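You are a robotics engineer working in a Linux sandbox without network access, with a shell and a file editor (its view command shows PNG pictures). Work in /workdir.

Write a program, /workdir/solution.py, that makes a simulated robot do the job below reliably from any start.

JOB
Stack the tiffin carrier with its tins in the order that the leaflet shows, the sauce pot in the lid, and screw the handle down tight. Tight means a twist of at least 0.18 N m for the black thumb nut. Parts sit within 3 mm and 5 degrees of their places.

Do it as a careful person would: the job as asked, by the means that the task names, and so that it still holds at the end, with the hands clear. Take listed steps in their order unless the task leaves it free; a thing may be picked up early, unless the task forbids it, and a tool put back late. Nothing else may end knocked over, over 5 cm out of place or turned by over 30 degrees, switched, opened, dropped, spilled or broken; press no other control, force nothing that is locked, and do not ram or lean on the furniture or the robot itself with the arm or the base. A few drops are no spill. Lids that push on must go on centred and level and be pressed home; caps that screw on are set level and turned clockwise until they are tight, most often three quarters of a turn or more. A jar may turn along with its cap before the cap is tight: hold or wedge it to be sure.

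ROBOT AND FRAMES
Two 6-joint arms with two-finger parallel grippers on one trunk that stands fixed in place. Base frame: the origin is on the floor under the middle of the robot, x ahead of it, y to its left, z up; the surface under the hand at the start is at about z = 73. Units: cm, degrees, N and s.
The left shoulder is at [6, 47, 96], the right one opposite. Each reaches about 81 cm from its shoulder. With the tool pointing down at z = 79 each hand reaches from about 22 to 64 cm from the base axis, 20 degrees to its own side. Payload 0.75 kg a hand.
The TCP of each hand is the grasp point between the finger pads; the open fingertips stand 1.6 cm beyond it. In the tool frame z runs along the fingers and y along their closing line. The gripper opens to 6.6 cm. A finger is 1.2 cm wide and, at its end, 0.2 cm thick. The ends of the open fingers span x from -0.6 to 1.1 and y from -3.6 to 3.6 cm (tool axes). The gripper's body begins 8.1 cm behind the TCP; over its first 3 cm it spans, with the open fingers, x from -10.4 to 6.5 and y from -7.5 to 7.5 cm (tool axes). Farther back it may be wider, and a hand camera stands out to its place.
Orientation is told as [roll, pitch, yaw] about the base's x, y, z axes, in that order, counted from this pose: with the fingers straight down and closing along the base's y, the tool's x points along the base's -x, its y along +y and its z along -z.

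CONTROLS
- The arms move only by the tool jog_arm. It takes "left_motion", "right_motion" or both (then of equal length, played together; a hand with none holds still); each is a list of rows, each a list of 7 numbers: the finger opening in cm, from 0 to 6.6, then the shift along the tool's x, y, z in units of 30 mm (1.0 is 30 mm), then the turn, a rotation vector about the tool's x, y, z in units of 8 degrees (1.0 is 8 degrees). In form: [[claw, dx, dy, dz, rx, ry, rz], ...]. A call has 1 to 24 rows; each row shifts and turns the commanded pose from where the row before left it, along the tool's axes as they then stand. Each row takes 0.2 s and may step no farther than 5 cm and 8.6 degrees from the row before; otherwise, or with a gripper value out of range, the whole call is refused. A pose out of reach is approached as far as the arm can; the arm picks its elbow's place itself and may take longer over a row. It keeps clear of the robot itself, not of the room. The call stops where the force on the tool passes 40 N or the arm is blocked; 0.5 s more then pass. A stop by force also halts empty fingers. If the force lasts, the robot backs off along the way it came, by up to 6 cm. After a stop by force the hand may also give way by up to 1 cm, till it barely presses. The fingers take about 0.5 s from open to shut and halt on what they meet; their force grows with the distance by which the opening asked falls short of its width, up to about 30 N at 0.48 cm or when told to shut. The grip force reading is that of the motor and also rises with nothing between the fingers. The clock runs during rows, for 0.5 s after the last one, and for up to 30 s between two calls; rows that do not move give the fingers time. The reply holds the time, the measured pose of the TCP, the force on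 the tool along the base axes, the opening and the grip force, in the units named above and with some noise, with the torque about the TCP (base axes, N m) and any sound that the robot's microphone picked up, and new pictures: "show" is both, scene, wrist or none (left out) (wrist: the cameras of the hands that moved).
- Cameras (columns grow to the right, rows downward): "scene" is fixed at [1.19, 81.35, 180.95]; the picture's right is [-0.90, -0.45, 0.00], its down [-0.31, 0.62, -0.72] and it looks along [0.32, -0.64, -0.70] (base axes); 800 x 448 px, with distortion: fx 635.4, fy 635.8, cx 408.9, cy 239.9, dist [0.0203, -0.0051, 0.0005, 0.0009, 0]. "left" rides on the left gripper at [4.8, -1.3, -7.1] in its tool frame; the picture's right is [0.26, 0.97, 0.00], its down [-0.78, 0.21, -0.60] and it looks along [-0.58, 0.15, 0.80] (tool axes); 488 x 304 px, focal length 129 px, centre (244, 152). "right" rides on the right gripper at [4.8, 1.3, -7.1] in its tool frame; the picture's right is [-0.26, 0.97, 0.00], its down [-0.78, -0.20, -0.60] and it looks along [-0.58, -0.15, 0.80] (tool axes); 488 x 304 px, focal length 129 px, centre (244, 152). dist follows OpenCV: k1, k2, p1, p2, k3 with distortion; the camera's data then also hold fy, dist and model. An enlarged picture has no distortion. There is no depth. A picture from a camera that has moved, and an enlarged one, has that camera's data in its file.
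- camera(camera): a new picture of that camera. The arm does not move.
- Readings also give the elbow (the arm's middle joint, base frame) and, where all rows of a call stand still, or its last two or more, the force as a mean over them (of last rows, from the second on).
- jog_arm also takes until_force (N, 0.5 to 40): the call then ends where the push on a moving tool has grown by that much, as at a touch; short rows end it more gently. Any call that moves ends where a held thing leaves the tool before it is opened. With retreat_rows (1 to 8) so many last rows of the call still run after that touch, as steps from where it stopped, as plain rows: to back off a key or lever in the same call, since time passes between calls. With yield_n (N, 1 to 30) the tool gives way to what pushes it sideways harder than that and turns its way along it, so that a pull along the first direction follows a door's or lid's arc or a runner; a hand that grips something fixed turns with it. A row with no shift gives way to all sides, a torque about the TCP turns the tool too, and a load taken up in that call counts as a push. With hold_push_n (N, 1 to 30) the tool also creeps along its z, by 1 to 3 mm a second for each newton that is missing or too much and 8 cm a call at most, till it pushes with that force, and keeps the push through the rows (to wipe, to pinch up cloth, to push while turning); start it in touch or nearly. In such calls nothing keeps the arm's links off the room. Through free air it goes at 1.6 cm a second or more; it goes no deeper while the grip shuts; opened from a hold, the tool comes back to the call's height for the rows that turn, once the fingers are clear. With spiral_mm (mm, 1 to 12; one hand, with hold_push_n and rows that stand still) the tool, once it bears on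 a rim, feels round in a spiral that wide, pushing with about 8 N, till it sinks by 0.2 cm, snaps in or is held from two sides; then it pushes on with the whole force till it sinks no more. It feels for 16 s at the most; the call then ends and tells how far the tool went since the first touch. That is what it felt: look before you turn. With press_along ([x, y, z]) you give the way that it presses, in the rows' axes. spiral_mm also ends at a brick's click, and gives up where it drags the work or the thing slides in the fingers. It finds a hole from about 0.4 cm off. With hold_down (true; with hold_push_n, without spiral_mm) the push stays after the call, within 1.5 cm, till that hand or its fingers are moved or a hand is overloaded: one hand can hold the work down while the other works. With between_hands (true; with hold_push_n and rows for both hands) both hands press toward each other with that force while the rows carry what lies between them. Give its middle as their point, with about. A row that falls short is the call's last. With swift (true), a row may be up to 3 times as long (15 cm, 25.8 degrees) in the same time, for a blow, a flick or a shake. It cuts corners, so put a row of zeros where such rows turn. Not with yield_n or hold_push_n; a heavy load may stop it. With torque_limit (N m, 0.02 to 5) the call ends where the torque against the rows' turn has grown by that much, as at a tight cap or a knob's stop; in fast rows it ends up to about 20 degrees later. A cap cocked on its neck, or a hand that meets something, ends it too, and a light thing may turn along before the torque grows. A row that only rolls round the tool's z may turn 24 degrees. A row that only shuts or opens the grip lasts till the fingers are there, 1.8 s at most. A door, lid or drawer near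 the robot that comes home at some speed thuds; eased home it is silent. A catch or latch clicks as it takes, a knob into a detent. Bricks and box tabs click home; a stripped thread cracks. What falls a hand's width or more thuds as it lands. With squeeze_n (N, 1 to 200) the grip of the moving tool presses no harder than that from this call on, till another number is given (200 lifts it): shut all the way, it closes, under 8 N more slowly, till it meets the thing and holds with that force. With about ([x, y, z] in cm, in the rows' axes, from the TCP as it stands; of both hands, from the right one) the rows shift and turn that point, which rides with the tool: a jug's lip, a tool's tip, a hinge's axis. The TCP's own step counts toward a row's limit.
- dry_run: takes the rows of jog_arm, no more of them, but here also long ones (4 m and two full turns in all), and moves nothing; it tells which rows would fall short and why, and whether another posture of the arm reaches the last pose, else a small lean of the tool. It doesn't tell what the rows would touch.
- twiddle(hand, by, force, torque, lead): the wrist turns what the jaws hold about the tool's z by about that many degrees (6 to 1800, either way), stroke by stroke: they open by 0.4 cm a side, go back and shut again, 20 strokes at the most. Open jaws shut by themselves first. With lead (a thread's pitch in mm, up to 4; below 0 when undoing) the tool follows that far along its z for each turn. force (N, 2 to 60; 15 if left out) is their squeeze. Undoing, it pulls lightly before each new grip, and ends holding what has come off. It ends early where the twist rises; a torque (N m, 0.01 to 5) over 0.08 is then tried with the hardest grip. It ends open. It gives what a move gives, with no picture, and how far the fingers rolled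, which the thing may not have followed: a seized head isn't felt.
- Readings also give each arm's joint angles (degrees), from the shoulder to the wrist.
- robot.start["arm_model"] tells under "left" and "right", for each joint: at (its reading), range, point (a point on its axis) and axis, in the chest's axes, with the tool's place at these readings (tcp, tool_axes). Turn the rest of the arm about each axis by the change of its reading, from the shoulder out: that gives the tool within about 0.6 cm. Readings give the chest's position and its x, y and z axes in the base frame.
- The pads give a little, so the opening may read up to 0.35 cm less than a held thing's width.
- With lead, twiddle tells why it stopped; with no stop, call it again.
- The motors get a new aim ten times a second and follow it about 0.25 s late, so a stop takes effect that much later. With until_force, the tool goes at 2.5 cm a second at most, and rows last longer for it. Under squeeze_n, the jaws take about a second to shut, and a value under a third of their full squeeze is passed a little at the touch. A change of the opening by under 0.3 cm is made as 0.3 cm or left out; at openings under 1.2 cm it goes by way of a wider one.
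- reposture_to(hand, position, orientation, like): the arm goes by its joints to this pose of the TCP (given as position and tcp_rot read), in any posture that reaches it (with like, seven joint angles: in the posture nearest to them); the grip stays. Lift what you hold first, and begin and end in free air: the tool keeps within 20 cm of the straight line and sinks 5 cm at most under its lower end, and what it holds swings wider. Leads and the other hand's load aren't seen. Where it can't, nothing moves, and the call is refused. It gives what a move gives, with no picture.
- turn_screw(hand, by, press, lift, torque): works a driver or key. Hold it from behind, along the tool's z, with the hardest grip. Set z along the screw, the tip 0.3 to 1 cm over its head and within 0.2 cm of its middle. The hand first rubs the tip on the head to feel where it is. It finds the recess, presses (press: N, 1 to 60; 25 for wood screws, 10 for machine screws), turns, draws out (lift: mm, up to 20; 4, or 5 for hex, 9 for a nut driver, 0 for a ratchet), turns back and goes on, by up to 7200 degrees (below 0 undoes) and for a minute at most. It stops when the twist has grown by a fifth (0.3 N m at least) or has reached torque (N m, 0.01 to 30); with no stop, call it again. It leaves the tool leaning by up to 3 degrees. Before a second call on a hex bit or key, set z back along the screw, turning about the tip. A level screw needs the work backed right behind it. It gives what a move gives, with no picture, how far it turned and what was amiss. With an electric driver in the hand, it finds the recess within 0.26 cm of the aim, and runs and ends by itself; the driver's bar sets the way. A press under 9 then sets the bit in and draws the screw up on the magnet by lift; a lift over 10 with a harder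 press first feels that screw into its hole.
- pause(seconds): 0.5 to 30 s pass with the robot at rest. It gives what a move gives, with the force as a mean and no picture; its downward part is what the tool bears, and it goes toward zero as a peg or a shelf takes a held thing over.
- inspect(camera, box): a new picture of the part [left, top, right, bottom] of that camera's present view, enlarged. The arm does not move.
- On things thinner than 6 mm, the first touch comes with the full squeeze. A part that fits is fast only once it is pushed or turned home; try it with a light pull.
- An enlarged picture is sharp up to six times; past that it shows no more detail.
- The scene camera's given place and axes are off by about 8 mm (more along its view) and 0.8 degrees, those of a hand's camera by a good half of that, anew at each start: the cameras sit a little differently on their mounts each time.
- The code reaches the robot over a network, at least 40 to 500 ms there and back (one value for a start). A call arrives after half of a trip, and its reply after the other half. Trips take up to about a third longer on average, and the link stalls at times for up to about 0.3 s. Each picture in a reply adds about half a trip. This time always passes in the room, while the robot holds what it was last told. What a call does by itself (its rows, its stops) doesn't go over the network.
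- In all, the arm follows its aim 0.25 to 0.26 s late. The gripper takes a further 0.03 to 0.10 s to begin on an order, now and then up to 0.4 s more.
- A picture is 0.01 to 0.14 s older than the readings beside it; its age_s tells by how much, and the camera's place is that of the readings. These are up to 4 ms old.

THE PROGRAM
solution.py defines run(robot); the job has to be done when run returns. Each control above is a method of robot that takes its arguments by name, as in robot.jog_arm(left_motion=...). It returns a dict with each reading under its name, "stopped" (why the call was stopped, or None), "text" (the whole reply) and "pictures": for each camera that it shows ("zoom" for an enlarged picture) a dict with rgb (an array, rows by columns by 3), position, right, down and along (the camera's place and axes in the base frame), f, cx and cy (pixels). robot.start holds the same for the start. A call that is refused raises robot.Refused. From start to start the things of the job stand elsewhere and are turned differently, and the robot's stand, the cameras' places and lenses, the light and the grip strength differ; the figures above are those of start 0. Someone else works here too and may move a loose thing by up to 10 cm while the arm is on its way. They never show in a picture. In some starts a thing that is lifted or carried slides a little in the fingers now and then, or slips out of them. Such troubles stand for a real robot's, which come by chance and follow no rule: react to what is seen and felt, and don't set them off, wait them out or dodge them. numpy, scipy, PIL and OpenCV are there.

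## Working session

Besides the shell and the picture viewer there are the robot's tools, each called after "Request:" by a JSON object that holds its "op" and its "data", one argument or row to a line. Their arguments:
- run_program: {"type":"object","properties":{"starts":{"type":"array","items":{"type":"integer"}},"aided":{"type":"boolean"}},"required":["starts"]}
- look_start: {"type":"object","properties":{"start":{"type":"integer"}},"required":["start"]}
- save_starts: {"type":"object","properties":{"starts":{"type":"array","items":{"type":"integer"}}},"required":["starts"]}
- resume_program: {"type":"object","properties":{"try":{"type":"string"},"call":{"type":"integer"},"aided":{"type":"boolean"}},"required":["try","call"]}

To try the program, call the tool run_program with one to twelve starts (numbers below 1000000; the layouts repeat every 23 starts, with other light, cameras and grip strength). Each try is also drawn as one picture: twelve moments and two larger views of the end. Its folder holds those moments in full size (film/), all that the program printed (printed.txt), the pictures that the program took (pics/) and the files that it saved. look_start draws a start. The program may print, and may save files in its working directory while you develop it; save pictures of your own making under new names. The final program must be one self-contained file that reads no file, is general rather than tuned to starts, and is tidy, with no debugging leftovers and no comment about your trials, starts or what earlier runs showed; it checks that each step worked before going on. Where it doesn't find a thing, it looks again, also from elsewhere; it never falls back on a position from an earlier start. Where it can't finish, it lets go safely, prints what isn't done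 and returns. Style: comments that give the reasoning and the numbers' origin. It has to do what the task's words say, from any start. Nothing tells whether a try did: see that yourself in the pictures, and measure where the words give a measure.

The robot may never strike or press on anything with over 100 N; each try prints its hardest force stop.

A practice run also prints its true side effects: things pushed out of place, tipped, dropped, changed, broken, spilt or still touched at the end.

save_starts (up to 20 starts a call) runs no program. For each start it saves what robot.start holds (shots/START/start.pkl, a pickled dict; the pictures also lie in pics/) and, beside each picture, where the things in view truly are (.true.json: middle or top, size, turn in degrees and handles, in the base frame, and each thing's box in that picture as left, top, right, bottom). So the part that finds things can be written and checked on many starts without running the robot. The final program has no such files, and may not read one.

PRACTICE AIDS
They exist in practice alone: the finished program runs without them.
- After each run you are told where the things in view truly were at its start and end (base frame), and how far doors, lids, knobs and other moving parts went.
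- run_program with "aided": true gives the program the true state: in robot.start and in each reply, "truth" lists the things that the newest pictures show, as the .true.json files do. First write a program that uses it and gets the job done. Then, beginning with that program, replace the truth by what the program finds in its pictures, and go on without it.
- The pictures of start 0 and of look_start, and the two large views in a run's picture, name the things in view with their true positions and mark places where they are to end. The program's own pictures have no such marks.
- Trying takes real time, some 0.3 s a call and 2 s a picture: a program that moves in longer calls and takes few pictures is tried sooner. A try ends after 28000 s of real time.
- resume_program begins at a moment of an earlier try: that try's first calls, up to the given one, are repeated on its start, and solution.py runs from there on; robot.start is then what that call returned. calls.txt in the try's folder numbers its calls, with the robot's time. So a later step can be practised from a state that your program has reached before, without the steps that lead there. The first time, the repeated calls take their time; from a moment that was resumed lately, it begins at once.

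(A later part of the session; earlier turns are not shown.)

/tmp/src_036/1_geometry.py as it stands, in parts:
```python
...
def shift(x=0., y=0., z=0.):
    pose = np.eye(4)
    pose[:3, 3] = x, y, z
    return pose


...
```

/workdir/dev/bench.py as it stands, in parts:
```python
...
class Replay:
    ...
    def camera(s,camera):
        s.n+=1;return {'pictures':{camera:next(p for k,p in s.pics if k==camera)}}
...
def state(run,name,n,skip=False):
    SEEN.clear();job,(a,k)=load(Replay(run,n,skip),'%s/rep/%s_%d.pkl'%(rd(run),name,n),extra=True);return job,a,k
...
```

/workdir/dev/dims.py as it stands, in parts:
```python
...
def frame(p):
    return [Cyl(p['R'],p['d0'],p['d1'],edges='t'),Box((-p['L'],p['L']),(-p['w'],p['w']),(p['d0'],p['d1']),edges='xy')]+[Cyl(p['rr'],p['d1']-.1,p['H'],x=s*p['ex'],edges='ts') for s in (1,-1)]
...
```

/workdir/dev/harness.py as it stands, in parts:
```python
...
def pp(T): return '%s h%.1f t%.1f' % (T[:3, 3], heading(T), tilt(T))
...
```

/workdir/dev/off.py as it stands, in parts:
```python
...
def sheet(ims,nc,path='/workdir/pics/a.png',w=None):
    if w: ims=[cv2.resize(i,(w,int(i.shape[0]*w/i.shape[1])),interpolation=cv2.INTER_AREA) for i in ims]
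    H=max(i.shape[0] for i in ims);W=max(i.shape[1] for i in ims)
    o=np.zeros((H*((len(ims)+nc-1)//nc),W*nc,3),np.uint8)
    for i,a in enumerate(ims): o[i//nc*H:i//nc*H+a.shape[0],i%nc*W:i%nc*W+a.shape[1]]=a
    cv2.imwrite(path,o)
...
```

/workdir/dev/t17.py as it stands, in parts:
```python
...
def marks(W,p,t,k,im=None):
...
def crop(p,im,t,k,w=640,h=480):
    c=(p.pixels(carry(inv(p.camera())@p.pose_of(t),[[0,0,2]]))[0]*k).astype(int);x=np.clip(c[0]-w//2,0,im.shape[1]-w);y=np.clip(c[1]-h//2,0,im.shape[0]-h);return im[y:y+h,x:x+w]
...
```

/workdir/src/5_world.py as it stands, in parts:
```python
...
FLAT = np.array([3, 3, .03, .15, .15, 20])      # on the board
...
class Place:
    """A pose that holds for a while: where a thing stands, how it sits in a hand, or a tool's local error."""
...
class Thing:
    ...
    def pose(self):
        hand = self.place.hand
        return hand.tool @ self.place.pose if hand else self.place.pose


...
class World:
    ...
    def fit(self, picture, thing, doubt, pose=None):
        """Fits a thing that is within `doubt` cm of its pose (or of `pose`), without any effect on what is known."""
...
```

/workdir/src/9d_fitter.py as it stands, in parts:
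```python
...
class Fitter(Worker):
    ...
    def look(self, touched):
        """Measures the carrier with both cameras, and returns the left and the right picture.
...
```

```bash
cd /workdir; cat src/9d_fitter.py src/9e_nuts.py
```

```text
# ---------------------------------------------------------------------------
# Fitting the parts. The right hand does it; the left one's camera watches from the side.
# ---------------------------------------------------------------------------

# pose: where a part ends, in the frame's axes. leads: its points that have to find their way in,
# which are its holes' lower ends or the middle of its underside. entry: how far above its end they do.
Seat = collections.namedtuple("Seat", "pose leads entry")
BASE_HEIGHT = .8


def seats(order):
    """The parts' names and seats, in the order in which they go on."""
    def on_rods(z, hole):
        return Seat(shift(z=z), RODS + hole * UP, ROD_TOP - z - hole)

    lid, middle = BASE_HEIGHT + 4 * TIN_HEIGHT, np.zeros((1, 3))
    handle, nuts = lid + .8, lid + 1.2      # on the lid's ears, and on the handle's
    plan = {f"{colour} tin": on_rods(BASE_HEIGHT + i * TIN_HEIGHT, 2.28) for i, colour in enumerate(order)}
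    plan |= {"lid": on_rods(lid, .13), "pot": Seat(shift(z=lid + .35), middle, 1.2), "handle": on_rods(handle, 0)}
    return plan | {f"nut {i + 1}": Seat(shift(x, 0, nuts), middle, ROD_TOP - nuts) for i, x in enumerate(RODS[:, 0])}


SHOVED = np.array([.5, .5, .1, 2, 2, 3])        # the carrier's doubts while a part bears on its rods
WATCH = 37      # degrees between the line of the rods and the left camera's view, away from the right arm
FULL_CARRIER = (Cylinder(5.6, 0, 15), Block((-8.5, 8.5), (-1.1, 1.1), (0, ROD_TOP)))


def camera_at(arm, eye, target):
    """The tool's pose that puts its camera at `eye`, with `target` 22 degrees off its axis, away from the fingers."""
    along = (target - eye) / np.linalg.norm(target - eye)
    down = UP - along * along[2]        # the camera hangs below the hand, so its picture is upside down
    down /= np.linalg.norm(down)
    pose = shift(*eye)
    pose[:3, :3] = np.c_[np.cross(down, along), down, along]
    return pose @ turn_x(-22) @ inv(arm.mount)


def crowds(thing, pose, carrier):
    """Whether a thing at `pose` is too near the carrier for a hand to get at it.

    The hand's body is 6.5 cm deep on its slimmest side; a tin can be taken by its far wall.
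    """
    x, y, _ = carry(inv(carrier) @ pose, skin(thing.solids)).T
    gap = min(np.hypot(x, y).min() - 5.6, np.hypot((np.abs(x) - ROD_X).clip(0), y).min() - 1.1)
    return gap < (1.8 if thing.kind == "tin" else 6.5)


class Fitter(Worker):
    def __init__(self, robot):
        super().__init__(robot)
        self.seat = {}

    def loose(self):
        return [thing for thing in self.world.things if thing not in (self.frame, self.world.board)]

    def in_reach(self, pose):
        """With the tool upright over a rod, the right arm is all but straight at 55 cm."""
        spans = reach(self.right, carry(pose, RODS))
        return spans.max() < 55 and spans.min() > 36 and np.ptp(spans) < 7 and tilt(pose) < 2

    def work_places(self):
        """Places for the frame where the right hand gets at both rods, the least crowded first."""
        arm = self.right
        points = spots(self.world, 6.5, 1.)
        points = points[np.abs(reach(arm, points) - 46) < 5.5]
        places = [shift(*point) @ turn_z(np.arctan2(*(point - arm.shoulder)[1::-1]) / RAD + 80) for point in points]

        def cost(place):
            # At y = -16 the left camera gets near enough, and the strip that both hands reach stays free.
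            return (10 * sum(crowds(thing, thing.pose, place) for thing in self.loose())
                    + .2 * apart(place, self.frame.pose) + max(abs(place[1, 3] + 16), 2) ** 2 / 4)

        return [place @ turn_z(angle) for place in sorted(places, key=cost)[:40] for angle in (0, 180)]

    def set_up(self):
        """Brings the frame within reach, after clearing a place for it."""
        arm, frame = self.right, self.frame
        for _ in range(8):
            if self.in_reach(frame.pose):
                return
            room = Room(self.world, frame)
            picks = ranked(arm, frame, frame.pose, room)
            plan = next(((grasp, place) for place in self.work_places() for _, grasp in picks
                         if min(arm.ease(shift(z=z) @ place @ grasp.pose) for z in (0, ABOVE)) > 5
                         and abs(arm.joints(place @ grasp.pose)[5] - arm.joints(frame.pose @ grasp.pose)[5]) < 90), None)
            if not plan:
                raise Trouble("the frame is out of reach")
            grasp, place = plan
            debug("work place", pp(place), grasp.cost)
            then = Room(self.world, *self.world.things, added=[(FULL_CARRIER, place)])
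            blockers = [thing for thing in self.loose() if crowds(thing, thing.pose, place) or (
                apart(thing.pose, place) < 20 and not any(ranked(a, thing, thing.pose, then) for a in self.arms))]
            if blockers:
                self.clear(blockers[0], place)
            elif self.pick(arm, frame, grasp):
                self.put(arm, place)
        raise Trouble("the frame could not be brought within reach")

    def clear(self, thing, carrier):
        """Moves a thing away from the carrier's place, if possible to where it can be taken for fitting."""
        def wanted(place, room):
            if not crowds(thing, place, carrier):
                return best_merit(self.right, thing, place, room, True) or -3

        if not self.relocate(thing, wanted, [(FULL_CARRIER, carrier)]):
            raise Trouble(f"the {thing.name} can't be moved out of the way")

    def watch(self):
        """Brings the left camera to where it sees the rod that the right hand hides from its own."""
        arm, top = self.left, carry(self.frame.pose, [0, 0, ROD_TOP])
        line = heading(self.frame.pose) % 180
        views = [camera_at(arm, top + carry(turn_z(line - aside) @ turn_y(-above), [27, 0, 0]), top - 5 * UP)
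                 for aside in (WATCH, WATCH + 10, WATCH - 10) for above in (15, 25)]
        view = next((view for view in views if arm.ease(view) > 5), None)
        if view is None:
            raise Trouble("the left camera can't be brought to the carrier")
        if np.linalg.norm(arm.miss(view)[:3]) > 4:
            arm.claw = OPEN
            self.travel(arm, view)

    def facing(self, thing):
        """A held part's seat, turned the way that suits the right hand and the left camera."""
        seat = self.seat[thing.name]

        def worth(angle):
            tool = self.frame.pose @ seat.pose @ turn_z(angle) @ shift(z=seat.entry) @ inv(thing.place.pose)
            # The fingers should be beside a round part as the left camera sees it, not before it.
            hiding = abs(tool[:3, 1] @ carry(turn_z(heading(self.frame.pose) - WATCH), [1, 0, 0]))
            roll = self.right.joints(tool)[5]
            return min(self.right.ease(tool), 30) - 10 * hiding - abs(roll + 30) / 30

        angle = max(range(0, 360, 180 if len(seat.leads) == 2 else 10), key=worth)
        return seat._replace(pose=seat.pose @ turn_z(angle))

    def offsets(self, thing, seat):
        """Where a part's leads are, counted from where they end."""
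        return carry(inv(self.frame.pose @ seat.pose) @ thing.pose, seat.leads) - seat.leads

    def over(self, thing, seat, height):
        """The tool's pose that holds a part level at some height over its seat."""
        return upright(self.frame.pose @ seat.pose @ shift(z=height)) @ inv(thing.place.pose)

    def look(self, touched):
        """Measures the carrier with both cameras, and returns the left and the right picture.

        The cameras and the carrier get new places: it is the one thing against the other that counts here.
        """
        for arm in self.arms:
            arm.stance = Place(arm.stance.pose, BENT, guess=shift())
        self.frame.place = Place(self.frame.pose, SHOVED if touched else FLAT, guess=on_board(self.frame.pose))
        pictures = [arm.picture() for arm in self.arms]
        if len(self.world.refine(pictures, [self.frame], (.6, .3), .4)) < 2:
            raise Lost(self.frame)
        return pictures

    def observe(self, thing, seat, touched, zoomed):
        """Measures a part against the carrier, and returns its offsets."""
        world, frame = self.world, self.frame
        side, own = pictures = self.look(touched)
        zooms = self.close_ups(side, thing.pose, seat)
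        if thing.place.hand:
            self.track(thing, own, zooms)
        fits = world.refine(pictures, [thing], (.6, .3), .4)
        debug("whole", np.array([fit.match for fit in fits]), pp(frame.pose), (self.offsets(thing, seat) - seat.entry * UP).ravel() * 10)
        if zoomed:
            fits = world.refine(zooms + self.close_ups(own, thing.pose, seat), [frame, thing], (.2, .1), .3)
            debug("zooms", np.array([fit.match for fit in fits]), pp(frame.pose), (self.offsets(thing, seat) - seat.entry * UP).ravel() * 10, tilt(thing.pose))
        return self.offsets(thing, seat)

    def close_ups(self, whole, pose, seat):
        """Enlarged pictures of a part's ears, as far as the fingers don't hide them, or of all of a small part."""
        if len(seat.leads) == 1:
            targets = [(carry(pose, [0, 0, 1.2]), 3.4)]
        else:
            targets = [(ear, 2.5) for ear in carry(pose, seat.leads)
                       if whole.shows(carry(inv(whole.camera()), [ear]))[0]]
        return [zoom for target in targets if (zoom := whole.arm.zoom(whole, *target))]

    def line_up(self, thing, seat):
        """Brings a held part's leads to 7 mm over their entries. A hole is 0.7 mm wider all round than a rod."""
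        arm = self.right
        arm.settle(self.over(thing, seat, seat.entry + 1.5), .3, 3)
        self.observe(thing, seat, touched=False, zoomed=False)
        arm.settle(self.over(thing, seat, seat.entry + .7), .2)
        self.observe(thing, seat, touched=False, zoomed=True)
        worst = arm.trim(self.over(thing, seat, seat.entry + .7), carry(thing.place.pose, seat.leads), .035)
        debug("trimmed", worst, (self.offsets(thing, seat) - seat.entry * UP).ravel() * 10)

    def approach(self, thing):
        seat = self.seat[thing.name] = self.facing(thing)
        self.travel(self.right, self.over(thing, seat, seat.entry + 3.5))
        self.watch()
        self.confirm(self.frame, self.left.picture())
        return seat

    def thread(self, thing, seat):
        """Gets a part's holes onto both rods, or the pot into its ring."""
        arm = self.right
        for _ in range(5):
            self.line_up(thing, seat)
            # The shoulder alone lowers the hand by a centimetre; the other joints stick where they are.
            arm.nudge([0, 1.3, 0, 0, 0, 0])
            height = self.offsets(thing, seat)[:, 2].min()
            debug("plunged", (self.offsets(thing, seat) - seat.entry * UP).ravel() * 10)
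            if thing.kind == "nut":     # a turn there and back helps it off the tip's shoulder
                roll = arm.joints(arm.aim)[5]
                arm.roll(min(roll + 70, STROKE), 13)
                arm.roll(roll, 13)
                height = self.offsets(thing, seat)[:, 2].min()
            arm.move(shift(z=max(seat.entry - 1.2, .3) - height) @ arm.tool, .3)
            offsets = self.observe(thing, seat, touched=True, zoomed=True)
            if offsets[:, 2].max() < seat.entry - .45 and np.abs(offsets[:, :2]).max() < .3:
                return
            arm.move(shift(z=seat.entry + 1 - offsets[:, 2].min()) @ arm.tool, .5)
        raise Trouble(f"the {thing.name} would not go on")

    def lower(self, thing, seat):
        """Slides a threaded part down, and lets go where it sits."""
        arm = self.right
        self.frame.place = Place(on_board(self.frame.pose), FLAT)
        for height in np.arange(.7, self.offsets(thing, seat)[:, 2].min() - .5, 2.)[::-1]:
            arm.move(self.over(thing, seat, height), .4)
        if seat.entry > 4:
            self.observe(thing, seat, touched=True, zoomed=False)
        arm.settle(self.over(thing, seat, -.05), .15, 2, .3)
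        debug("seated", self.offsets(thing, seat).ravel() * 10, arm.force)
        thing.place = Place(thing.pose, HELD)
        arm.grip(self.grasp[arm].opening)
        arm.move(shift(z=3) @ arm.tool, .5)

    def bed(self, thing, seat):
        """Gets a part that is on the carrier to sit, a little better than the job's 3 mm and 5 degrees."""
        arm = self.right
        for _ in range(3):
            if thing.place.hand:
                self.lower(thing, seat)
            offsets = self.observe(thing, seat, touched=False, zoomed=True)
            debug("released", offsets.ravel() * 10, tilt(thing.pose))
            if np.linalg.norm(offsets, axis=1).max() < .25 and tilt(thing.pose) < 4:
                return
            arm.claw = self.grasp[arm].opening
            arm.settle(shift(z=3) @ thing.pose @ self.grasp[arm].pose, .3, 2)
            self.close_on(arm, thing, self.grasp[arm])
            if thing.kind == "pot":     # no rods guide it, so it is lifted out and lined up anew
                self.thread(thing, seat)
        raise Trouble(f"the {thing.name} does not sit in its place")

    def add_to_carrier(self, thing, seat):
        self.world.things.remove(thing)
        self.frame.solids += tuple(solid.moved(*seat.pose[[0, 2], 3]) for solid in thing.solids)
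        self.frame.match = .55      # the parts have play on the rods, which the carrier's one shape leaves out
        if thing.kind in ("tin", "lid"):
            self.frame.top = *thing.top[:2], seat.pose


# ---------------------------------------------------------------------------
# Screwing the handle down. The lid rocks on the top tin's rim, so a nut that is
# tightened alone tips it: both are first run down till they touch, then tightened.
# ---------------------------------------------------------------------------

ON_ROD = np.array([.3, .3, .3, .05, .05, .05])      # a nut's doubts once the rod holds it upright
STROKE, PITCH = 150., .1        # the last joint rolls from minus to plus this much; the thread is M6 x 1
FINGERTIPS = .95    # above a nut's underside: on its body, and 1 cm clear of the handle's grip all round
SLACK = .05     # a nut stops this far above the handle until the other one is there too
SNUG = .15      # N m: well over the 0.05 that a free nut takes
ENOUGH = .21    # N m: the 0.18 asked for, and the 0.03 by which a reading strays
TIGHT = .26     # N m: as far beyond that as the carrier stands without turning along


class Screwer(Fitter):
    def gauge(self, nut, seat):
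        """How far a nut on its rod is above the handle."""
        world = self.world
        side, own = self.look(touched=False)
        zooms = self.close_ups(side, nut.pose, seat)
        poses = [self.frame.pose @ seat.pose @ shift(z=height) for height in np.arange(0, seat.entry, .4)]
        fits = [fit for pose in poses for zoom in zooms if (fit := world.fit(zoom, nut, .4, pose))]
        best = max(fits, key=lambda fit: fit.match, default=None)
        if not best or best.match < .55:
            raise Lost(nut)
        match, pose = best.match, upright(best.picture.camera() @ best.found)
        nut.place = Place(pose, ON_ROD)
        fits = world.refine(zooms + self.close_ups(own, pose, seat), [self.frame, nut], (.2, .1), .3)
        debug("gauge", match, np.array([fit.match for fit in fits]), pp(self.frame.pose), self.offsets(nut, seat)[0] * 10)
        return self.offsets(nut, seat)[0, 2]

    def over_nut(self, pose, height=0.):
        """The upright tool, turned as it is now, with its fingers round a nut or some way above."""
        level = turn_z(heading(self.right.tool @ DOWN)) @ DOWN
        return shift(*pose[:3, 3] + (FINGERTIPS + 1.6 + height) * UP) @ level

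    def take_nut(self, pose):
        arm, goal = self.right, self.over_nut(pose)
        arm.claw = 3.8
        arm.settle(shift(z=1.5) @ goal, .2, 3)
        arm.settle(goal, .12, 3, .5)
        arm.trim(goal, [[0, 0, 1.]], .05, 4)
        debug("take nut", arm.miss(goal), arm.force)
        arm.grip(0)
        if not 2.2 < arm.gap < 2.9:
            raise Trouble("the fingers missed a nut on its rod")

    def wind_back(self):
        """Open fingers would catch on the handle's grip, so they rise above it first."""
        self.withdraw(self.right, 3.4, 3)
        self.right.roll(-STROKE)

    def run_down(self, nut, seat):
        """Turns a threaded nut till it is just short of the handle. It slides freely to about 7 mm above it."""
        arm = self.right
        if nut.place.hand:
            arm.move(self.over(nut, seat, .8), .4)
            nut.place = Place(upright(nut.pose), ON_ROD)
        else:
            self.travel(arm, self.over_nut(nut.pose, 3.5))
        for _ in range(int(seat.entry / PITCH * 180 / STROKE)):
            self.wind_back()
            height = self.gauge(nut, seat)
            if height < 1.6 * SLACK:
                return
            self.take_nut(nut.pose)
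            arm.roll(min(360 * (height - SLACK) / PITCH - STROKE, STROKE), 13, torque_limit=SNUG)
            debug("stroke", arm.reply["stopped"], arm.joints(arm.read)[5], arm.reply["right_ft_torque"], arm.force)
        raise Trouble(f"{nut.name} does not run down its rod")

    def twist(self, turn):
        """Turns the wrist a little, and reads its twist at rest."""
        self.right.send([self.right.aim @ turn_z(turn)] * 4)
        return self.right.reply["right_ft_torque"][2]

    def stroke(self, drag):
        """Turns a nut in small steps, and returns the twist reached. Single readings stray, so two make one.

        The stroke ends early where the twist stays high without rising, as when the carrier turns along.
        """
        arm, twists, best = self.right, [0.], 0.
        while arm.joints(arm.aim)[5] < STROKE and best < TIGHT and np.sum(np.greater(twists, ENOUGH)) < 8:
            twists.append(self.twist(8 if twists[-1] < .1 else 4) - drag)
            best = max(best, np.mean(twists[-2:]))
        debug("twists", drag, np.array(twists), arm.force, arm.gap)
        self.twist(-2)      # unwinds the wrist, so that it doesn't jump as the fingers open
        return best

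    def tighten(self, seat):
        """Tightens a nut that is near the handle, and returns the twist that it has borne."""
        arm, frame = self.right, self.frame
        arm.claw = 3.8
        self.travel(arm, self.over_nut(frame.pose @ seat.pose, 3.5))
        self.watch()
        self.confirm(frame, self.left.picture())
        for _ in range(8):
            arm.roll(-STROKE)
            drag = np.mean([self.twist(2) for _ in range(4)])       # the wrist's own friction, in the air
            zooms = [zoom for whole in self.look(False) for zoom in self.close_ups(whole, frame.pose @ seat.pose, seat)]
            self.world.refine(zooms, [frame], (.2, .1), .3)
            debug("tighten", pp(frame.pose))
            self.take_nut(frame.pose @ seat.pose)
            twist = self.stroke(drag)
            self.withdraw(arm, 3.4, 3)
            stayed = self.confirm(frame, self.left.picture())
            if twist >= (TIGHT if stayed else ENOUGH):
                return twist
        raise Trouble("a nut does not come tight")
```

```bash
cd /workdir; cat src/9f_job.py; cat dev/harness.py dev/full.py dev/util.py dev/mk.sh; cat dev/lg.py dev/bench.py; ls dev; nproc; free -g
```

```text
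# ---------------------------------------------------------------------------
# The job: its steps in order, and what is done when one of them goes wrong
# ---------------------------------------------------------------------------

class Job(Screwer):
    def __init__(self, robot):
        super().__init__(robot)
        self.troubles = (Trouble, robot.Refused)
        self.missing = []       # things that are not where they were believed to be
        self.left_to_do = ["stacking the carrier"]

    def do(self):
        self.persist(self.survey)
        self.seat = seats(self.persist(self.read_leaflet))
        self.left_to_do = [f"fitting the {name}" for name in self.seat] + ["tightening the nuts"]
        for name in self.seat:
            self.persist(self.install, self.part[name])
            del self.left_to_do[0]
            save(self, "installed " + name)
        # Tightening one nut rocks the lid and may ease the other, so the first is tried again at the end.
        twists = {name: self.persist(self.tighten, self.seat[name]) for name in ("nut 2", "nut 1", "nut 2")}
        self.left_to_do = []
        print("The carrier is stacked; its nuts have borne", " and ".join(f"{t:.2f}" for t in twists.values()), "N m.")

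    def install(self, thing):
        """Takes a part to its seat, from the table or from where it has stuck on the carrier."""
        if not self.on_carrier(thing):
            if self.frame.top[0] == "frame":    # only the bare frame is light enough to be carried by a rod
                self.set_up()
            self.fetch(thing)
            self.thread(thing, self.approach(thing))
        seat = self.seat[thing.name]
        (self.run_down if thing.kind == "nut" else self.bed)(thing, seat)
        self.add_to_carrier(thing, seat)

    def on_carrier(self, thing):
        return (thing in self.world.things and apart(thing.pose, self.frame.pose) < ROD_X + 1
                and BOARD_TOP + .5 < thing.pose[2, 3] < BOARD_TOP + ROD_TOP + 2)

    def persist(self, step, *arguments):
        """Tries a step several times, with the hands emptied and the scene looked over in between."""
        for attempt in range(6):
            try:
                if attempt:
                    self.empty_hands()
                    self.find_missing()
                return step(*arguments)
            except self.troubles as trouble:
                print("Trouble:", trouble)
                debug("TROUBLE", traceback.format_exc())
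                if isinstance(trouble, Lost) and trouble.thing not in self.missing:
                    self.missing.append(trouble.thing)
        raise Trouble("six tries at one step have failed")

    def empty_hands(self):
        """Puts back what a hand still holds; a hand that holds nothing opens and rises."""
        for arm in self.arms:
            thing = self.load(arm)
            if thing:
                arm.grip(0)
            if thing and arm.gap > EMPTY:
                clear = BOARD_TOP + ROD_TOP + 2 - thing.pose[2, 3] if self.on_carrier(thing) else 0
                arm.move(shift(z=max(clear, 2)) @ arm.tool, .5)
                self.put(arm, self.home[arm])
                continue
            if thing:
                thing.place = Place(thing.pose, LOOSE)
                self.missing += [thing] * (thing not in self.missing)
            self.withdraw(arm, min(max(arm.gap + 1, arm.claw), OPEN), 3)

    def find_missing(self):
        for thing in sorted(self.missing, key=lambda thing: thing is not self.frame):
            if thing is self.frame or not (self.on_carrier(thing) and self.caught(thing)):
                self.seek(thing)
            self.missing.remove(thing)

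    def caught(self, thing):
        """Whether the carrier has caught a part that left the hand over it; if so, the part gets its place there."""
        seat = self.seat[thing.name]
        self.watch()
        view = self.left.zoom(self.look(touched=False)[0], carry(self.frame.pose, [0, 0, 11]), 12)
        poses = [self.frame.pose @ seat.pose @ shift(z=height) for height in np.arange(0, seat.entry, .4)]
        fits = [fit for pose in poses if view and (fit := self.world.fit(view, thing, .4, pose))]
        best = max(fits, key=lambda fit: fit.match, default=None)
        debug("caught", best and best.match)
        if best and best.match > .6:
            thing.place = Place(view.camera() @ best.found, HELD)
            return True
        return False

    def leave(self):
        """Ends with both hands empty and far from the work, as far as that can be done safely."""
        if self.left_to_do:
            with contextlib.suppress(*self.troubles):
                self.empty_hands()
            print("Not done:", ", ".join(self.left_to_do))
        for arm in self.arms[::-1]:
            with contextlib.suppress(*self.troubles):
                if self.world.things[1:]:
                    self.park(arm)


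def run(robot):
    job = Job(robot)
    try:
        job.do()
    except Trouble as trouble:
        print("Giving up:", trouble)
    job.leave()
import pickle, time, sys, os, glob, traceback
np.set_printoptions(precision=2, suppress=True, linewidth=200, legacy="1.25")
class Counted:
    def __init__(s, robot, n=0): s.r, s.n, s.start, s.Refused, s.last = robot, n, robot.start, robot.Refused, robot.start
    def __getattr__(s, k):
        f = getattr(s.r, k)
        def call(**a):
            s.last = f(**a); s.n += 1
            if k in ('camera', 'inspect'):
                os.makedirs('rep', exist_ok=True)
                for name, p in s.last['pictures'].items():
                    cv2.imwrite('rep/%04d_%s.png' % (s.n, name), p['rgb'][:, :, ::-1]); pickle.dump({q: v for q, v in p.items() if q != 'rgb'}, open('rep/%04d_%s.pkl' % (s.n, name), 'wb'))
            else: open('moves.txt', 'a').write('%d %s %s\n' % (s.n, k, s.last['text'].replace('\n', ' | ')))
            return s.last
        return call
class _P(pickle.Pickler):
    def persistent_id(s, o):
        if isinstance(o, Counted): return 'robot'
        if isinstance(o, type) and o.__name__ in globals() and globals()[o.__name__] is o and o.__module__ == Counted.__module__: return 'c:' + o.__name__
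        if isinstance(o, dict) and 'pictures' in o: return 'reply'
        if o is Grasp: return 'c:Grasp'
        if _rb[0] and o is _rb[0].Refused: return 'refused'
def save(job, tag='', extra=None, name='state'):
    rb = job.arms[0].robot; os.makedirs('rep', exist_ok=True)
    with open(f'rep/{name}_{rb.n}.pkl', 'wb') as f: _P(f).dump((job, extra))
    if tag: debug('SAVED', tag)
def load(robot, path, cls=None, extra=False):
    rb = Counted(robot, int(path.split('_')[-1][:-4])) if hasattr(robot, 'Refused') else robot
    class U(pickle.Unpickler):
        def persistent_load(s, p): return rb if p == 'robot' else getattr(robot, 'Refused', KeyError) if p == 'refused' else getattr(robot, 'start', {}) if p == 'reply' else globals().get(p[2:], Job)
    job, e = U(open(path, 'rb')).load()
    if cls: job.__class__ = cls
    return (job, e) if extra else job
def resume(robot, run, n, cls=None): return load(robot, glob.glob(f'/workdir/runs/{run}*/rep/state_{n}.pkl')[0], cls)
LOG = [None]
def debug(*a): print(NOW(), *[round(float(x), 2) if isinstance(x, (float, np.floating)) else x for x in a], file=LOG[0], flush=True)
_rb = [None]
def NOW(): return '[%s]' % (_rb[0].n if _rb[0] else '')
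_init = Counted.__init__
def _i2(s, *a): _init(s, *a); _rb[0] = s
Counted.__init__ = _i2
def pp(T): return '%s h%.1f t%.1f' % (T[:3, 3], heading(T), tilt(T))
#ONLINE
LOG[0] = open('log.txt', 'a')
def _wrap(cls, name):
    f = getattr(cls, name)
    def g(self, *a, **k):
        save(self, '', (a, k), name)
        return f(self, *a, **k)
    setattr(cls, name, g)
for _n in ("observe", "pick", "gauge", "examine", "seek"):
    for _c in (Scout, Worker, Fitter, Screwer, Job):
        if _n in _c.__dict__: _wrap(_c, _n)
_run = run
def run(robot):
    t0 = time.time(); rb = Counted(robot)
    _run(rb)
    print('calls', rb.n, 'real', round(time.time() - t0), 'sim', rb.last.get('time'))
def reshape(job):
    for t in job.part.values():
        if t is not job.frame: t.solids=tuple(SHAPES[t.kind])
    job.frame.solids=tuple(SHAPES['frame'])+tuple(s.moved(*job.seat[n].pose[[0,2],3]) for n in job.seat if job.part[n] not in job.world.things for s in job.part[n].solids)
def say(arm,tag): print(NOW(),tag,arm.reply['text'].split('\n')[:1],arm.reply['stopped'],pp(arm.tool),arm.force,arm.reply['right_ft_torque'],arm.gap,arm.joints(arm.read))
#!/bin/bash
# mk.sh tail.py : build solution.py from src + dev harness + tail
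cd /workdir; cat src/[1-9]*.py dev/harness.py $(for f in "$@"; do echo dev/$f; done) > solution.py
import sys,re,glob
# lg.py RUN_START from to [pattern]
d=glob.glob('/workdir/runs/%s*'%sys.argv[1])[0]; a,b=int(sys.argv[2]),int(sys.argv[3]); pat=sys.argv[4] if len(sys.argv)>4 else '.'
txt=open(d+'/log.txt').read()
for blk in re.split(r'\n(?=\[\d+\] )',txt):
    m=re.match(r'\[(\d+)\]',blk)
    if not m or not a<=int(m[1])<=b: continue
    if 'TROUBLE' in blk: blk=m[0]+' TROUBLE '+'>'.join(re.findall(r', in (\w+)',blk)[1:])+' :: '+blk.strip().split('\n')[-1][:110]
    if re.search(pat,blk): print(re.sub(r' +',' ',blk.replace('\n',' '))[:260])
exec(open('/workdir/dev/t17.py').read().split("if __name__")[0])
class Replay:
    """Serves the pictures logged right after call n."""
    def __init__(s,run,n,skip=False):
        s.pics=[];s.n=n;s.run=run
        have=lambda k: glob.glob('%s/rep/%04d_*.png'%(rd(run),k))
        while skip and not have(n+1): n+=1
        while have(n+1): n+=1;s.pics.append(rep(run,n))
    def camera(s,camera):
        s.n+=1;return {'pictures':{camera:next(p for k,p in s.pics if k==camera)}}
    def inspect(s,camera,box):
        w=s.camera(camera)['pictures'][camera];c=np.reshape(box,(2,2)).mean(0)
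        zs=[p for k,p in s.pics if k=='zoom' and np.linalg.norm(np.subtract(p['position'],w['position']))<2]
        if not zs: return {'pictures':{'zoom':w}}
        mid=lambda p: np.array([w['cx'],w['cy']])+(np.array([244,152])-[p['cx'],p['cy']])*w['f']/p['f']
        return {'pictures':{'zoom':min(zs,key=lambda p:np.linalg.norm(mid(p)-c))}}
def states(pattern,name,top=1400):
    out=[]
    for d in sorted(glob.glob('/workdir/runs/'+pattern)):
        out+=[(d.split('/')[-1],n) for n in sorted(int(f.split('_')[-1][:-4]) for f in glob.glob(d+'/rep/%s_*'%name)) if n<top]
    return out
def state(run,name,n,skip=False):
    SEEN.clear();job,(a,k)=load(Replay(run,n,skip),'%s/rep/%s_%d.pkl'%(rd(run),name,n),extra=True);return job,a,k
import os
QUIET=open(os.devnull,'w')
all4.sh
bench.py
bl.py
cal.py
cal7.pkl
cmp.py
dims.py
dims2.py
e1.py
e2.py
e3.py
e4.py
e5.py
e6.py
em.py
fing.py
fr.py
full.py
harness.py
j.py
kin.py
lay.py
lg.py
m.py
mk.sh
mont.py
off.py
ortho.py
r1.py
r2.py
r3.py
r4.py
sim.py
st.py
t1.py
t10.py
t11.py
t12.py
t13.py
t14.py
t15.py
t16.py
t17.py
t18.py
t19.py
t2.py
t20.py
t21.py
t22.py
t3.py
t4.py
t5.py
t6.py
t7.py
t8.py
t9.py
util.py
vis.py
2
               total        used        free      shared  buff/cache   available
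Mem:               3           0           2           0           0           3
Swap:              0           0           0
```

```bash
cd /workdir; python dev/lg.py 036_start59 400 760 'gauge|stroke|TROUBLE|released|SAVED|confirm|found' | cut -c1-200 | head -70; cat dev/t17.py dev/t18.py
```

```text
[407] confirm frame 0.78 moved 0.25 [ 47.33 -16.5 73.8 ] h116.7 t0.1
[435] released [-0.36 -1.56 0.14 -0.35 -1.12 -0.63] 0.3
[435] SAVED installed lid
[438] confirm pot 0.95 moved 0.19 [28.46 28.28 73.94] h-0.1 t17.9
[440] confirm pot 0.87 moved 0.06 [28.46 28.3 73.92] h0.6 t17.9
[458] confirm pot 0.87 moved 0.47 [32.48 -4.81 73.82] h-88.3 t8.9
[463] confirm pot 0.96 moved 0.43 [32.32 -4.48 73.8 ] h-93.3 t0.0
[466] confirm pot 0.88 moved 0.07 [32.32 -4.47 73.8 ] h-94.0 t0.1
[477] confirm frame 0.72 moved 0.31 [ 47.31 -16.64 73.8 ] h117.1 t0.1
[512] released [-0.28 -0.07 1.93] 0.74
[512] SAVED installed pot
[515] confirm handle 1.0 moved 0.14 [ 60.75 -54.91 73.95] h106.4 t0.4
[517] confirm handle 0.99 moved 0.04 [ 60.74 -54.9 73.94] h106.3 t0.4
[527] confirm frame 0.68 moved 0.14 [ 47.27 -16.54 73.8 ] h116.7 t0.0
[562] released [-0.78 -0.29 1.72 -0.78 -1.21 0.79] 0.3
[562] SAVED installed handle
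[565] confirm nut 1 0.83 moved 0.23 [ 28.34 -30.08 73.9 ] h-0.4 t0.9
[568] confirm nut 1 0.81 moved 0.15 [ 28.34 -30.09 73.88] h-0.4 t0.8
[578] confirm frame 0.66 moved 0.39 [ 47.24 -16.41 73.81] h116.5 t0.0
[610] gauge 0.86 [0.42 0.36 0.85] [ 47.41 -16.3 73.8 ] h115.6 t0.1 [-1.82 2.28 5.95]
[620] stroke None 149.49 [0.11, -0.42, 0.02] [-1.8 -2.4 -0.3]
[627] gauge 0.87 [0.43 0.35 0.9 ] [ 47.48 -16.3 73.79] h116.4 t0.1 [-1.05 1.81 5.69]
[632] stroke None 149.42 [-0.02, -0.36, 0.03] [-3.6 -3.3 0.5]
[639] gauge 0.9 [0.39 0.34 0.92] [ 47.47 -16.29 73.79] h116.7 t0.1 [-0.18 1.2 5.06]
[647] stroke None 149.37 [0.04, -0.27, 0.04] [2.4 2.3 0.3]
[654] gauge 0.86 [0.4 0.34 0.88] [ 47.56 -16.22 73.79] h115.9 t0.1 [-0.97 1.68 3.84]
[661] stroke None 149.83 [0.1, -0.02, 0.05] [ 0.9 2.2 -0.5]
[668] gauge 0.88 [0.47 0.45 0.87 0.71] [ 47.41 -16.01 73.81] h116.2 t0.1 [-0.79 1.42 1.98]
[674] stroke None 149.8 [0.1, 0.16, 0.01] [ 3.7 2.6 -0.1]
[681] gauge 0.87 [0.48 0.65 0.85 0.76] [ 47.39 -16.03 73.8 ] h116.7 t0.1 [-0.02 0.79 1.73]
[687] stroke None 149.65 [-0.07, 0.36, -0.01] [1.6 2.2 0.2]
[694] gauge 0.85 [0.48 0.69 0.85 0.86] [ 47.24 -15.91 73.8 ] h117.6 t0.1 [0.03 0.68 0.93]
[704] stroke None 5.85 [0.19, 0.08, 0.0] [-1.4 -1.1 -0.7]
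[711] gauge 0.86 [0.36 0.85] [ 47.07 -15.92 73.79] h119.9 t0.1 [-0.18 0.78 1.2 ]
[721] stroke None 103.21 [-0.16, 0.18, 0.1] [-2.4 1.4 -0.1]
[726] TROUBLE install>run_down>g>gauge>look :: <run_path>.Lost: the frame is not where it was
[735] not found frame 0.54
[737] not found frame 0.55
[739] not found frame 0.64
[741] found frame 0.76 [ 46.84 -15.59 73.82] h119.5 t0.1 [0.84 0.69 0.79 0.8 ]
[747] TROUBLE install>run_down>g>gauge>look :: <run_path>.Lost: the frame is not where it was
[754] not found frame 0.53
[756] not found frame 0.57
[758] not found frame 0.65
[760] found frame 0.76 [ 46.8 -15.7 73.8] h120.2 t0.3 [0.85 0.65 0.76 0.82]
exec(open('/workdir/dev/off.py').read())
def marks(W,p,t,k,im=None):
    P=inv(p.camera())@p.pose_of(t);f=W.fit(p,t,.01)
    if im is None: im=draw(p,[],k)
    if not f: return im
    eye=inv(P)[:3,3];pts,dirs=outline(t.solids,eye,max(.05,3*np.linalg.norm(P[:3,3])/p.f/k*1.5),lambda x:p.shows(carry(P,x)))
    for o in W.things:
        if o not in(t,W.board):
            for s in o.solids: kp=~s.hides(carry(inv(o.pose)@t.pose,pts),carry(inv(o.pose),p.camera()[:3,3]),0.);pts,dirs=pts[kp],dirs[kp]
    _,px,nm=p.project(P,pts,dirs);off,w=p.nearest_edges(px,nm,2);ok=(np.abs(off)<.8)&(w>0)
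    im=draw(p,px[ok],k,im,(0,255,255));return draw(p,px[~ok],k,im,(0,0,255))
def crop(p,im,t,k,w=640,h=480):
    c=(p.pixels(carry(inv(p.camera())@p.pose_of(t),[[0,0,2]]))[0]*k).astype(int);x=np.clip(c[0]-w//2,0,im.shape[1]-w);y=np.clip(c[1]-h//2,0,im.shape[0]-h);return im[y:y+h,x:x+w]
def obs(run,n):
    SEEN.clear();job,a,kw=replay(run,'observe',n)
    try: job.observe(*a,**kw)
    except Exception as e: print('EXC',repr(e))
    return job,a[0],list(SEEN)
if __name__=='__main__':
    ims=[]
    for spec in sys.argv[1:]:
        s,n=spec.split(':');run='036_start'+s if '_' not in s else s
        n=max(int(f.split('_')[-1][:-4]) for f in glob.glob(rd(run)+'/rep/observe_*') if int(f.split('_')[-1][:-4])<int(n))
        job,t,ps=obs(run,n)
        for p,k in zip(ps[:3],(4,3,1.6)):
            im=marks(job.world,p,t,k)
            if k!=3: im=marks(job.world,p,job.frame,k,im)
            ims.append(crop(p,im,t,k))
    sheet(ims,3)
exec(open('/workdir/dev/t17.py').read().split("if __name__")[0])
ims=[]
for spec in sys.argv[1:]:
    s,n=spec.split(':');run='036_start'+s if '_' not in s else s
    n=max(int(f.split('_')[-1][:-4]) for f in glob.glob(rd(run)+'/rep/gauge_*') if int(f.split('_')[-1][:-4])<int(n))
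    SEEN.clear();job,a,kw=replay(run,'gauge',n)
    try: job.gauge(*a,**kw)
    except Exception as e: print('EXC',repr(e))
    t=a[0];row=[]
    for p,k in zip(list(SEEN)[:3],(4,2.5,1.6)):
        im=marks(job.world,p,job.frame,k,marks(job.world,p,t,k))
        row.append(crop(p,im,t if k==1.6 else type('X',(),{'place':Place(job.frame.pose@shift(z=13),FLAT),'pose':job.frame.pose@shift(z=13)}),k))
    ims+=row+[row[0]*0]*(3-len(row))
sheet(ims,3)
```

```bash
cd /workdir; cat dev/off.py; for s in 46 47 48 49 52 53 57 59; do echo == $s; python dev/lg.py 036_start$s 0 1400 'released' | cut -c1-120; done; ls runs/036_start59/rep | grep -E 'gauge|seek' | head -40 | tr '\n' ' '
```

```text
import glob,json,pickle,sys,time
exec(''.join(open(f).read() for f in sorted(glob.glob('/workdir/src/[1-9]*.py'))))
np.set_printoptions(precision=2,suppress=True,linewidth=200)
def loadpic(f):
    p=json.load(open(f[:-4]+'.json'));p['rgb']=cv2.imread(f)[:,:,::-1].copy();p['name']=f.split('_')[-1][:-4];return p
def readpose(r,h):
    T=shift(*r[h+'_position']);T[:3,:3]=Rotation.from_euler('xyz',r[h+'_tcp_rot'],degrees=True).as_matrix();return T@DOWN
def truth(st):
    seen={}
    for f in glob.glob(f'/workdir/shots/{st%23}/pics/*.true.json'):
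        for t in json.load(open(f))['things']: seen[(t['name'],tuple(t['centre']))]=t
    return list(seen.values())
def sheet(ims,nc,path='/workdir/pics/a.png',w=None):
    if w: ims=[cv2.resize(i,(w,int(i.shape[0]*w/i.shape[1])),interpolation=cv2.INTER_AREA) for i in ims]
    H=max(i.shape[0] for i in ims);W=max(i.shape[1] for i in ims)
    o=np.zeros((H*((len(ims)+nc-1)//nc),W*nc,3),np.uint8)
    for i,a in enumerate(ims): o[i//nc*H:i//nc*H+a.shape[0],i%nc*W:i%nc*W+a.shape[1]]=a
    cv2.imwrite(path,o)
def draw(pic,u,k=2,im=None,col=(0,255,255)):
    if im is None: im=cv2.resize(pic.rgb[:,:,::-1],None,fx=k,fy=k,interpolation=cv2.INTER_CUBIC)
    for x,y in u: cv2.circle(im,(int(((x+.5)*k-.5)*8),int(((y+.5)*k-.5)*8)),6,col,-1,cv2.LINE_AA,3)
    return im
exec(open('/workdir/dev/harness.py').read().split('#ONLINE')[0])
def rd(run): return glob.glob('/workdir/runs/%s*'%run)[0]
def rep(run,n):
    f=glob.glob('%s/rep/%04d_*.png'%(rd(run),n))[0];p=pickle.load(open(f[:-4]+'.pkl','rb'));p['rgb']=cv2.imread(f)[:,:,::-1].copy();return f.split('_')[-1][:-4],p
class Replay:
    def __init__(s,run,n): s.run,s.n=run,n
    def camera(s,**k):
        s.n+=1;name,p=rep(s.run,s.n);return {'pictures':{name:p}}
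    inspect=camera
def replay(run,name,n):
    job,(a,k)=load(Replay(run,n),'%s/rep/%s_%d.pkl'%(rd(run),name,n),extra=True);return job,a,k
SEEN=[]
_pi=Picture.__init__
def _p2(s,*a): _pi(s,*a);SEEN.append(s)
Picture.__init__=_p2
def overlay(W,p,things,k=2,im=None,col=(0,255,255)):
    for t in things:
        P=inv(p.camera())@p.pose_of(t);pts=outline(t.solids,inv(P)[:3,3],max(.08,4*np.linalg.norm(P[:3,3])/p.f/k),lambda x:p.shows(carry(P,x)))[0]
        for o in W.things:
            if o not in(t,W.board):
                for s in o.solids: pts=pts[~s.hides(carry(inv(o.pose)@t.pose,pts),carry(inv(o.pose),p.camera()[:3,3]),0.)]
        im=draw(p,p.pixels(carry(P,pts)),k,im,col)
    return im
== 46
[124] released [-0.08 -1.18 -1.81 -0.07 -0.93 0.03] 0.76
[230] released [ 0.16 0.94 0.16 0.19 0.26 -2.2 ] 1.2
[302] released [-0.01 -0.03 0.51 -0.01 0.76 1.07] 0.2
[365] released [-0.06 0.41 -0.49 -0.05 -0.25 0.53] 0.88
[449] released [-0.18 -0.66 -0.78 -0.18 -0.16 -0.94] 0.12
[517] released [-1.13 0.64 1.71] 2.73
[567] released [ 0.06 0.04 1.33 0.06 -0.28 2.06] 0.28
== 47
[134] released [ 0.63 -0.11 0.06 0.67 -1.1 -3.17] 1.2
[150] released [ 0.08 1.46 -0.14 0.09 1.68 -1.35] 0.89
[237] released [-0.71 0.05 -0.04 -0.71 -0.52 -0.74] 0.26
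[350] released [ 0.64 -0.01 0.03 0.64 0.13 -0.34] 0.63
[428] released [ 0.4 0.24 1.24 0.44 -2.22 -1.46] 1.81
[445] released [ 0.08 0.63 0.2 0.09 -0.23 -0.69] 0.91
[556] released [-0.15 0.23 -0.4 -0.14 1.11 -1.15] 0.3
== 48
[115] released [ 1.21 1.37 -3.26 1.29 -0. 1.15] 1.54
[133] released [ 0.3 -1.27 -0.3 0.31 0.01 0.83] 0.57
[271] released [ 1.22 0.08 -0.22 1.22 -0.74 0.01] 0.66
[327] released [ 0.14 -0.11 0.24 0.14 -0.57 -0.79] 0.89
[415] released [-0.66 0.81 -1.3 -0.63 1.56 1.96] 2.16
[432] released [-0.86 0.42 0.41 -0.85 2.14 0.19] 0.73
[517] released [ 0.3 -0.09 -1.03 0.3 -0.08 -1.34] 0.06
[598] released [ 0.17 -0.53 2.01] 0.8
[669] released [1.09 1.43 0.74 1.09 0.68 0.76] 0.39
== 49
[187] released [-0.44 0.97 -0.5 -0.41 -0.09 -3.38] 2.91
[207] released [ 0.3 -0.21 0.97 0.34 -1.65 -2.29] 1.39
[225] released [ 0.11 -0.26 0.46 0.18 -1.04 -4.01] 1.96
[328] released [ 0.62 0.85 0.53 0.69 -1.99 -3.18] 1.36
[345] released [-0.42 1.56 0.22 -0.41 0.84 -0.72] 1.13
[432] released [-0.17 0.61 -0.89 -0.16 0.93 -1.79] 2.05
[485] released [-0.58 -0.81 0.55 -0.58 -0.41 1.18] 0.27
[561] released [ 0.21 0.36 -0.81 0.21 -0.06 0.2 ] 0.88
[641] released [ 0.11 0.16 -1.37 0.12 -1.17 -0.83] 0.23
[706] released [ 0.34 -1.2 1.78] 3.03
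[760] released [-0.49 -0.52 0.95 -0.48 0.57 0.01] 0.38
== 52
[144] released [ 0.63 0.42 -0.66 0.65 -1.72 -1.9 ] 0.72
[160] released [-0.13 0.13 1.3 0.02 -2.39 -4.82] 2.39
[178] released [-2.16 -0.18 1.96 -1.83 0.6 -7.82] 3.73
[252] released [ 0.9 0.69 -0.42 0.96 -1.54 -3.99] 1.64
[270] released [-0.11 0.47 1.71 -0.11 0.9 0.94] 0.25
[406] released [-1.19 2.01 -2.71 -1.18 -0.02 -1.65] 0.51
[422] released [-0.3 -0.94 -0.39 -0.29 1.01 -0.56] 0.66
[478] released [ 0.64 2.26 -2.1 0.72 5.82 1.25] 2.26
[495] released [ 1.02 1.16 -0.59 1.02 0.62 -0.54] 0.25
[579] released [ 1.16 0.67 0.69 1.18 -1.51 -1.06] 0.76
[708] released [-0.44 0.24 -1.46 -0.44 0.17 -0.85] 0.25
[781] released [1.02 0.17 1.75] 0.86
[830] released [-0.01 0.04 -0.6 0.01 1.31 0.96] 0.49
== 53
[172] released [ 0.23 -1.67 -0.55 0.23 -1.41 0.74] 0.6
[247] released [-0.12 -1.13 -0.19 -0.12 -0.4 -0.24] 0.17
[304] released [ 0.14 -1.42 1.07 0.15 -0.11 0.05] 0.49
[385] released [ 0.3 1.01 0.54 0.3 0.55 -0.37] 0.69
[452] released [-0.18 -0.12 -0.95 -0.18 -0.31 -1.3 ] 0.1
[527] released [1.98 0.24 1.83] 3.09
[560] released [-0.57 0.24 2. ] 0.42
[615] released [0.6 0.32 0.22 0.6 0.1 1.06] 0.31
== 57
[116] released [-0.96 0.38 1.41 -0.94 -0.43 -0.97] 1.17
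[194] released [ 0.36 1.22 -0.03 0.37 -0.49 -0.56] 1.2
[342] released [-0.7 -0.75 -0.03 -0.69 -0.2 -1.2 ] 0.52
[418] released [ 0.21 0.04 3.27 0.24 -1.05 0.68] 1.23
[436] released [-0.2 -1.42 0.08 -0.18 0.7 1.28] 0.58
[512] released [-0.17 -0.47 -0.37 -0.17 0.29 -0.15] 0.25
[593] released [-0.53 0.12 1.75] 0.64
[668] released [ 0.15 -0.59 -0.52 0.16 0.3 0.69] 0.4
== 59
[145] released [ 0.12 1.22 -0.99 0.12 1.5 -0.23] 0.54
[229] released [ 0.81 -0.3 -1.17 0.81 0.36 -0.43] 0.28
[306] released [ 0.11 -1.4 0.38 0.11 -0.94 0.41] 0.57
[367] released [-0.09 0.26 -0.62 -0.09 -0.26 -0.2 ] 0.77
[435] released [-0.36 -1.56 0.14 -0.35 -1.12 -0.63] 0.3
[512] released [-0.28 -0.07 1.93] 0.74
[562] released [-0.78 -0.29 1.72 -0.78 -1.21 0.79] 0.3
gauge_606.pkl gauge_623.pkl gauge_635.pkl gauge_650.pkl gauge_664.pkl gauge_677.pkl gauge_690.pkl gauge_707.pkl gauge_724.pkl gauge_745.pkl gauge_764.pkl gauge_784.pkl gauge_805.pkl gauge_827.pkl seek_244.pkl seek_730.pkl seek_751.pkl seek_770.pkl seek_790.pkl seek_811.pkl 
```

```bash
cd /workdir/dev; cat > t23.py <<'E'
exec(open('/workdir/dev/bench.py').read())
ims=[]
for n in (724,745):
    job,a,k=state('036_start59','gauge',n)
    W=job.world
    try: job.look(False)
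    except Exception as e: print('EXC',e)
    for p in list(SEEN):
        print(n,p.arm.name,[(d,round(W.fit(p,job.frame,d).match,2)) for d in (.3,.6,1.2)],pp(job.frame.pose))
        f=W.fit(p,job.frame,.6);old=job.frame.place.pose;job.frame.place.pose=p.camera()@f.found
        print(pp(job.frame.pose))
        im=marks(W,p,job.frame,4);X=type('X',(),{'place':Place(job.frame.pose@shift(z=9),FLAT),'pose':job.frame.pose@shift(z=9)})
        ims.append(crop(p,im,X,4,640,560));job.frame.place.pose=old
sheet(ims,2)
E
python t23.py
```

```text
EXC the frame is not where it was
724 left [(0.3, 0.66), (0.6, 0.66), (1.2, 0.64)] [ 46.7  -15.58  73.8 ] h119.7 t0.0
[ 46.71 -15.63  73.79] h119.9 t0.2
724 right [(0.3, 0.72), (0.6, 0.71), (1.2, 0.72)] [ 46.7  -15.58  73.8 ] h119.7 t0.0
[ 46.86 -15.73  73.81] h120.2 t1.4
EXC the frame is not where it wasTraceback (most recent call last):
  File "/workdir/dev/t23.py", line 9, in <module>
    print(n,p.arm.name,[(d,round(W.fit(p,job.frame,d).match,2)) for d in (.3,.6,1.2)],pp(job.frame.pose))
                                 ^^^^^^^^^^^^^^^^^^^^^^^^^^
AttributeError: 'NoneType' object has no attribute 'match'
```

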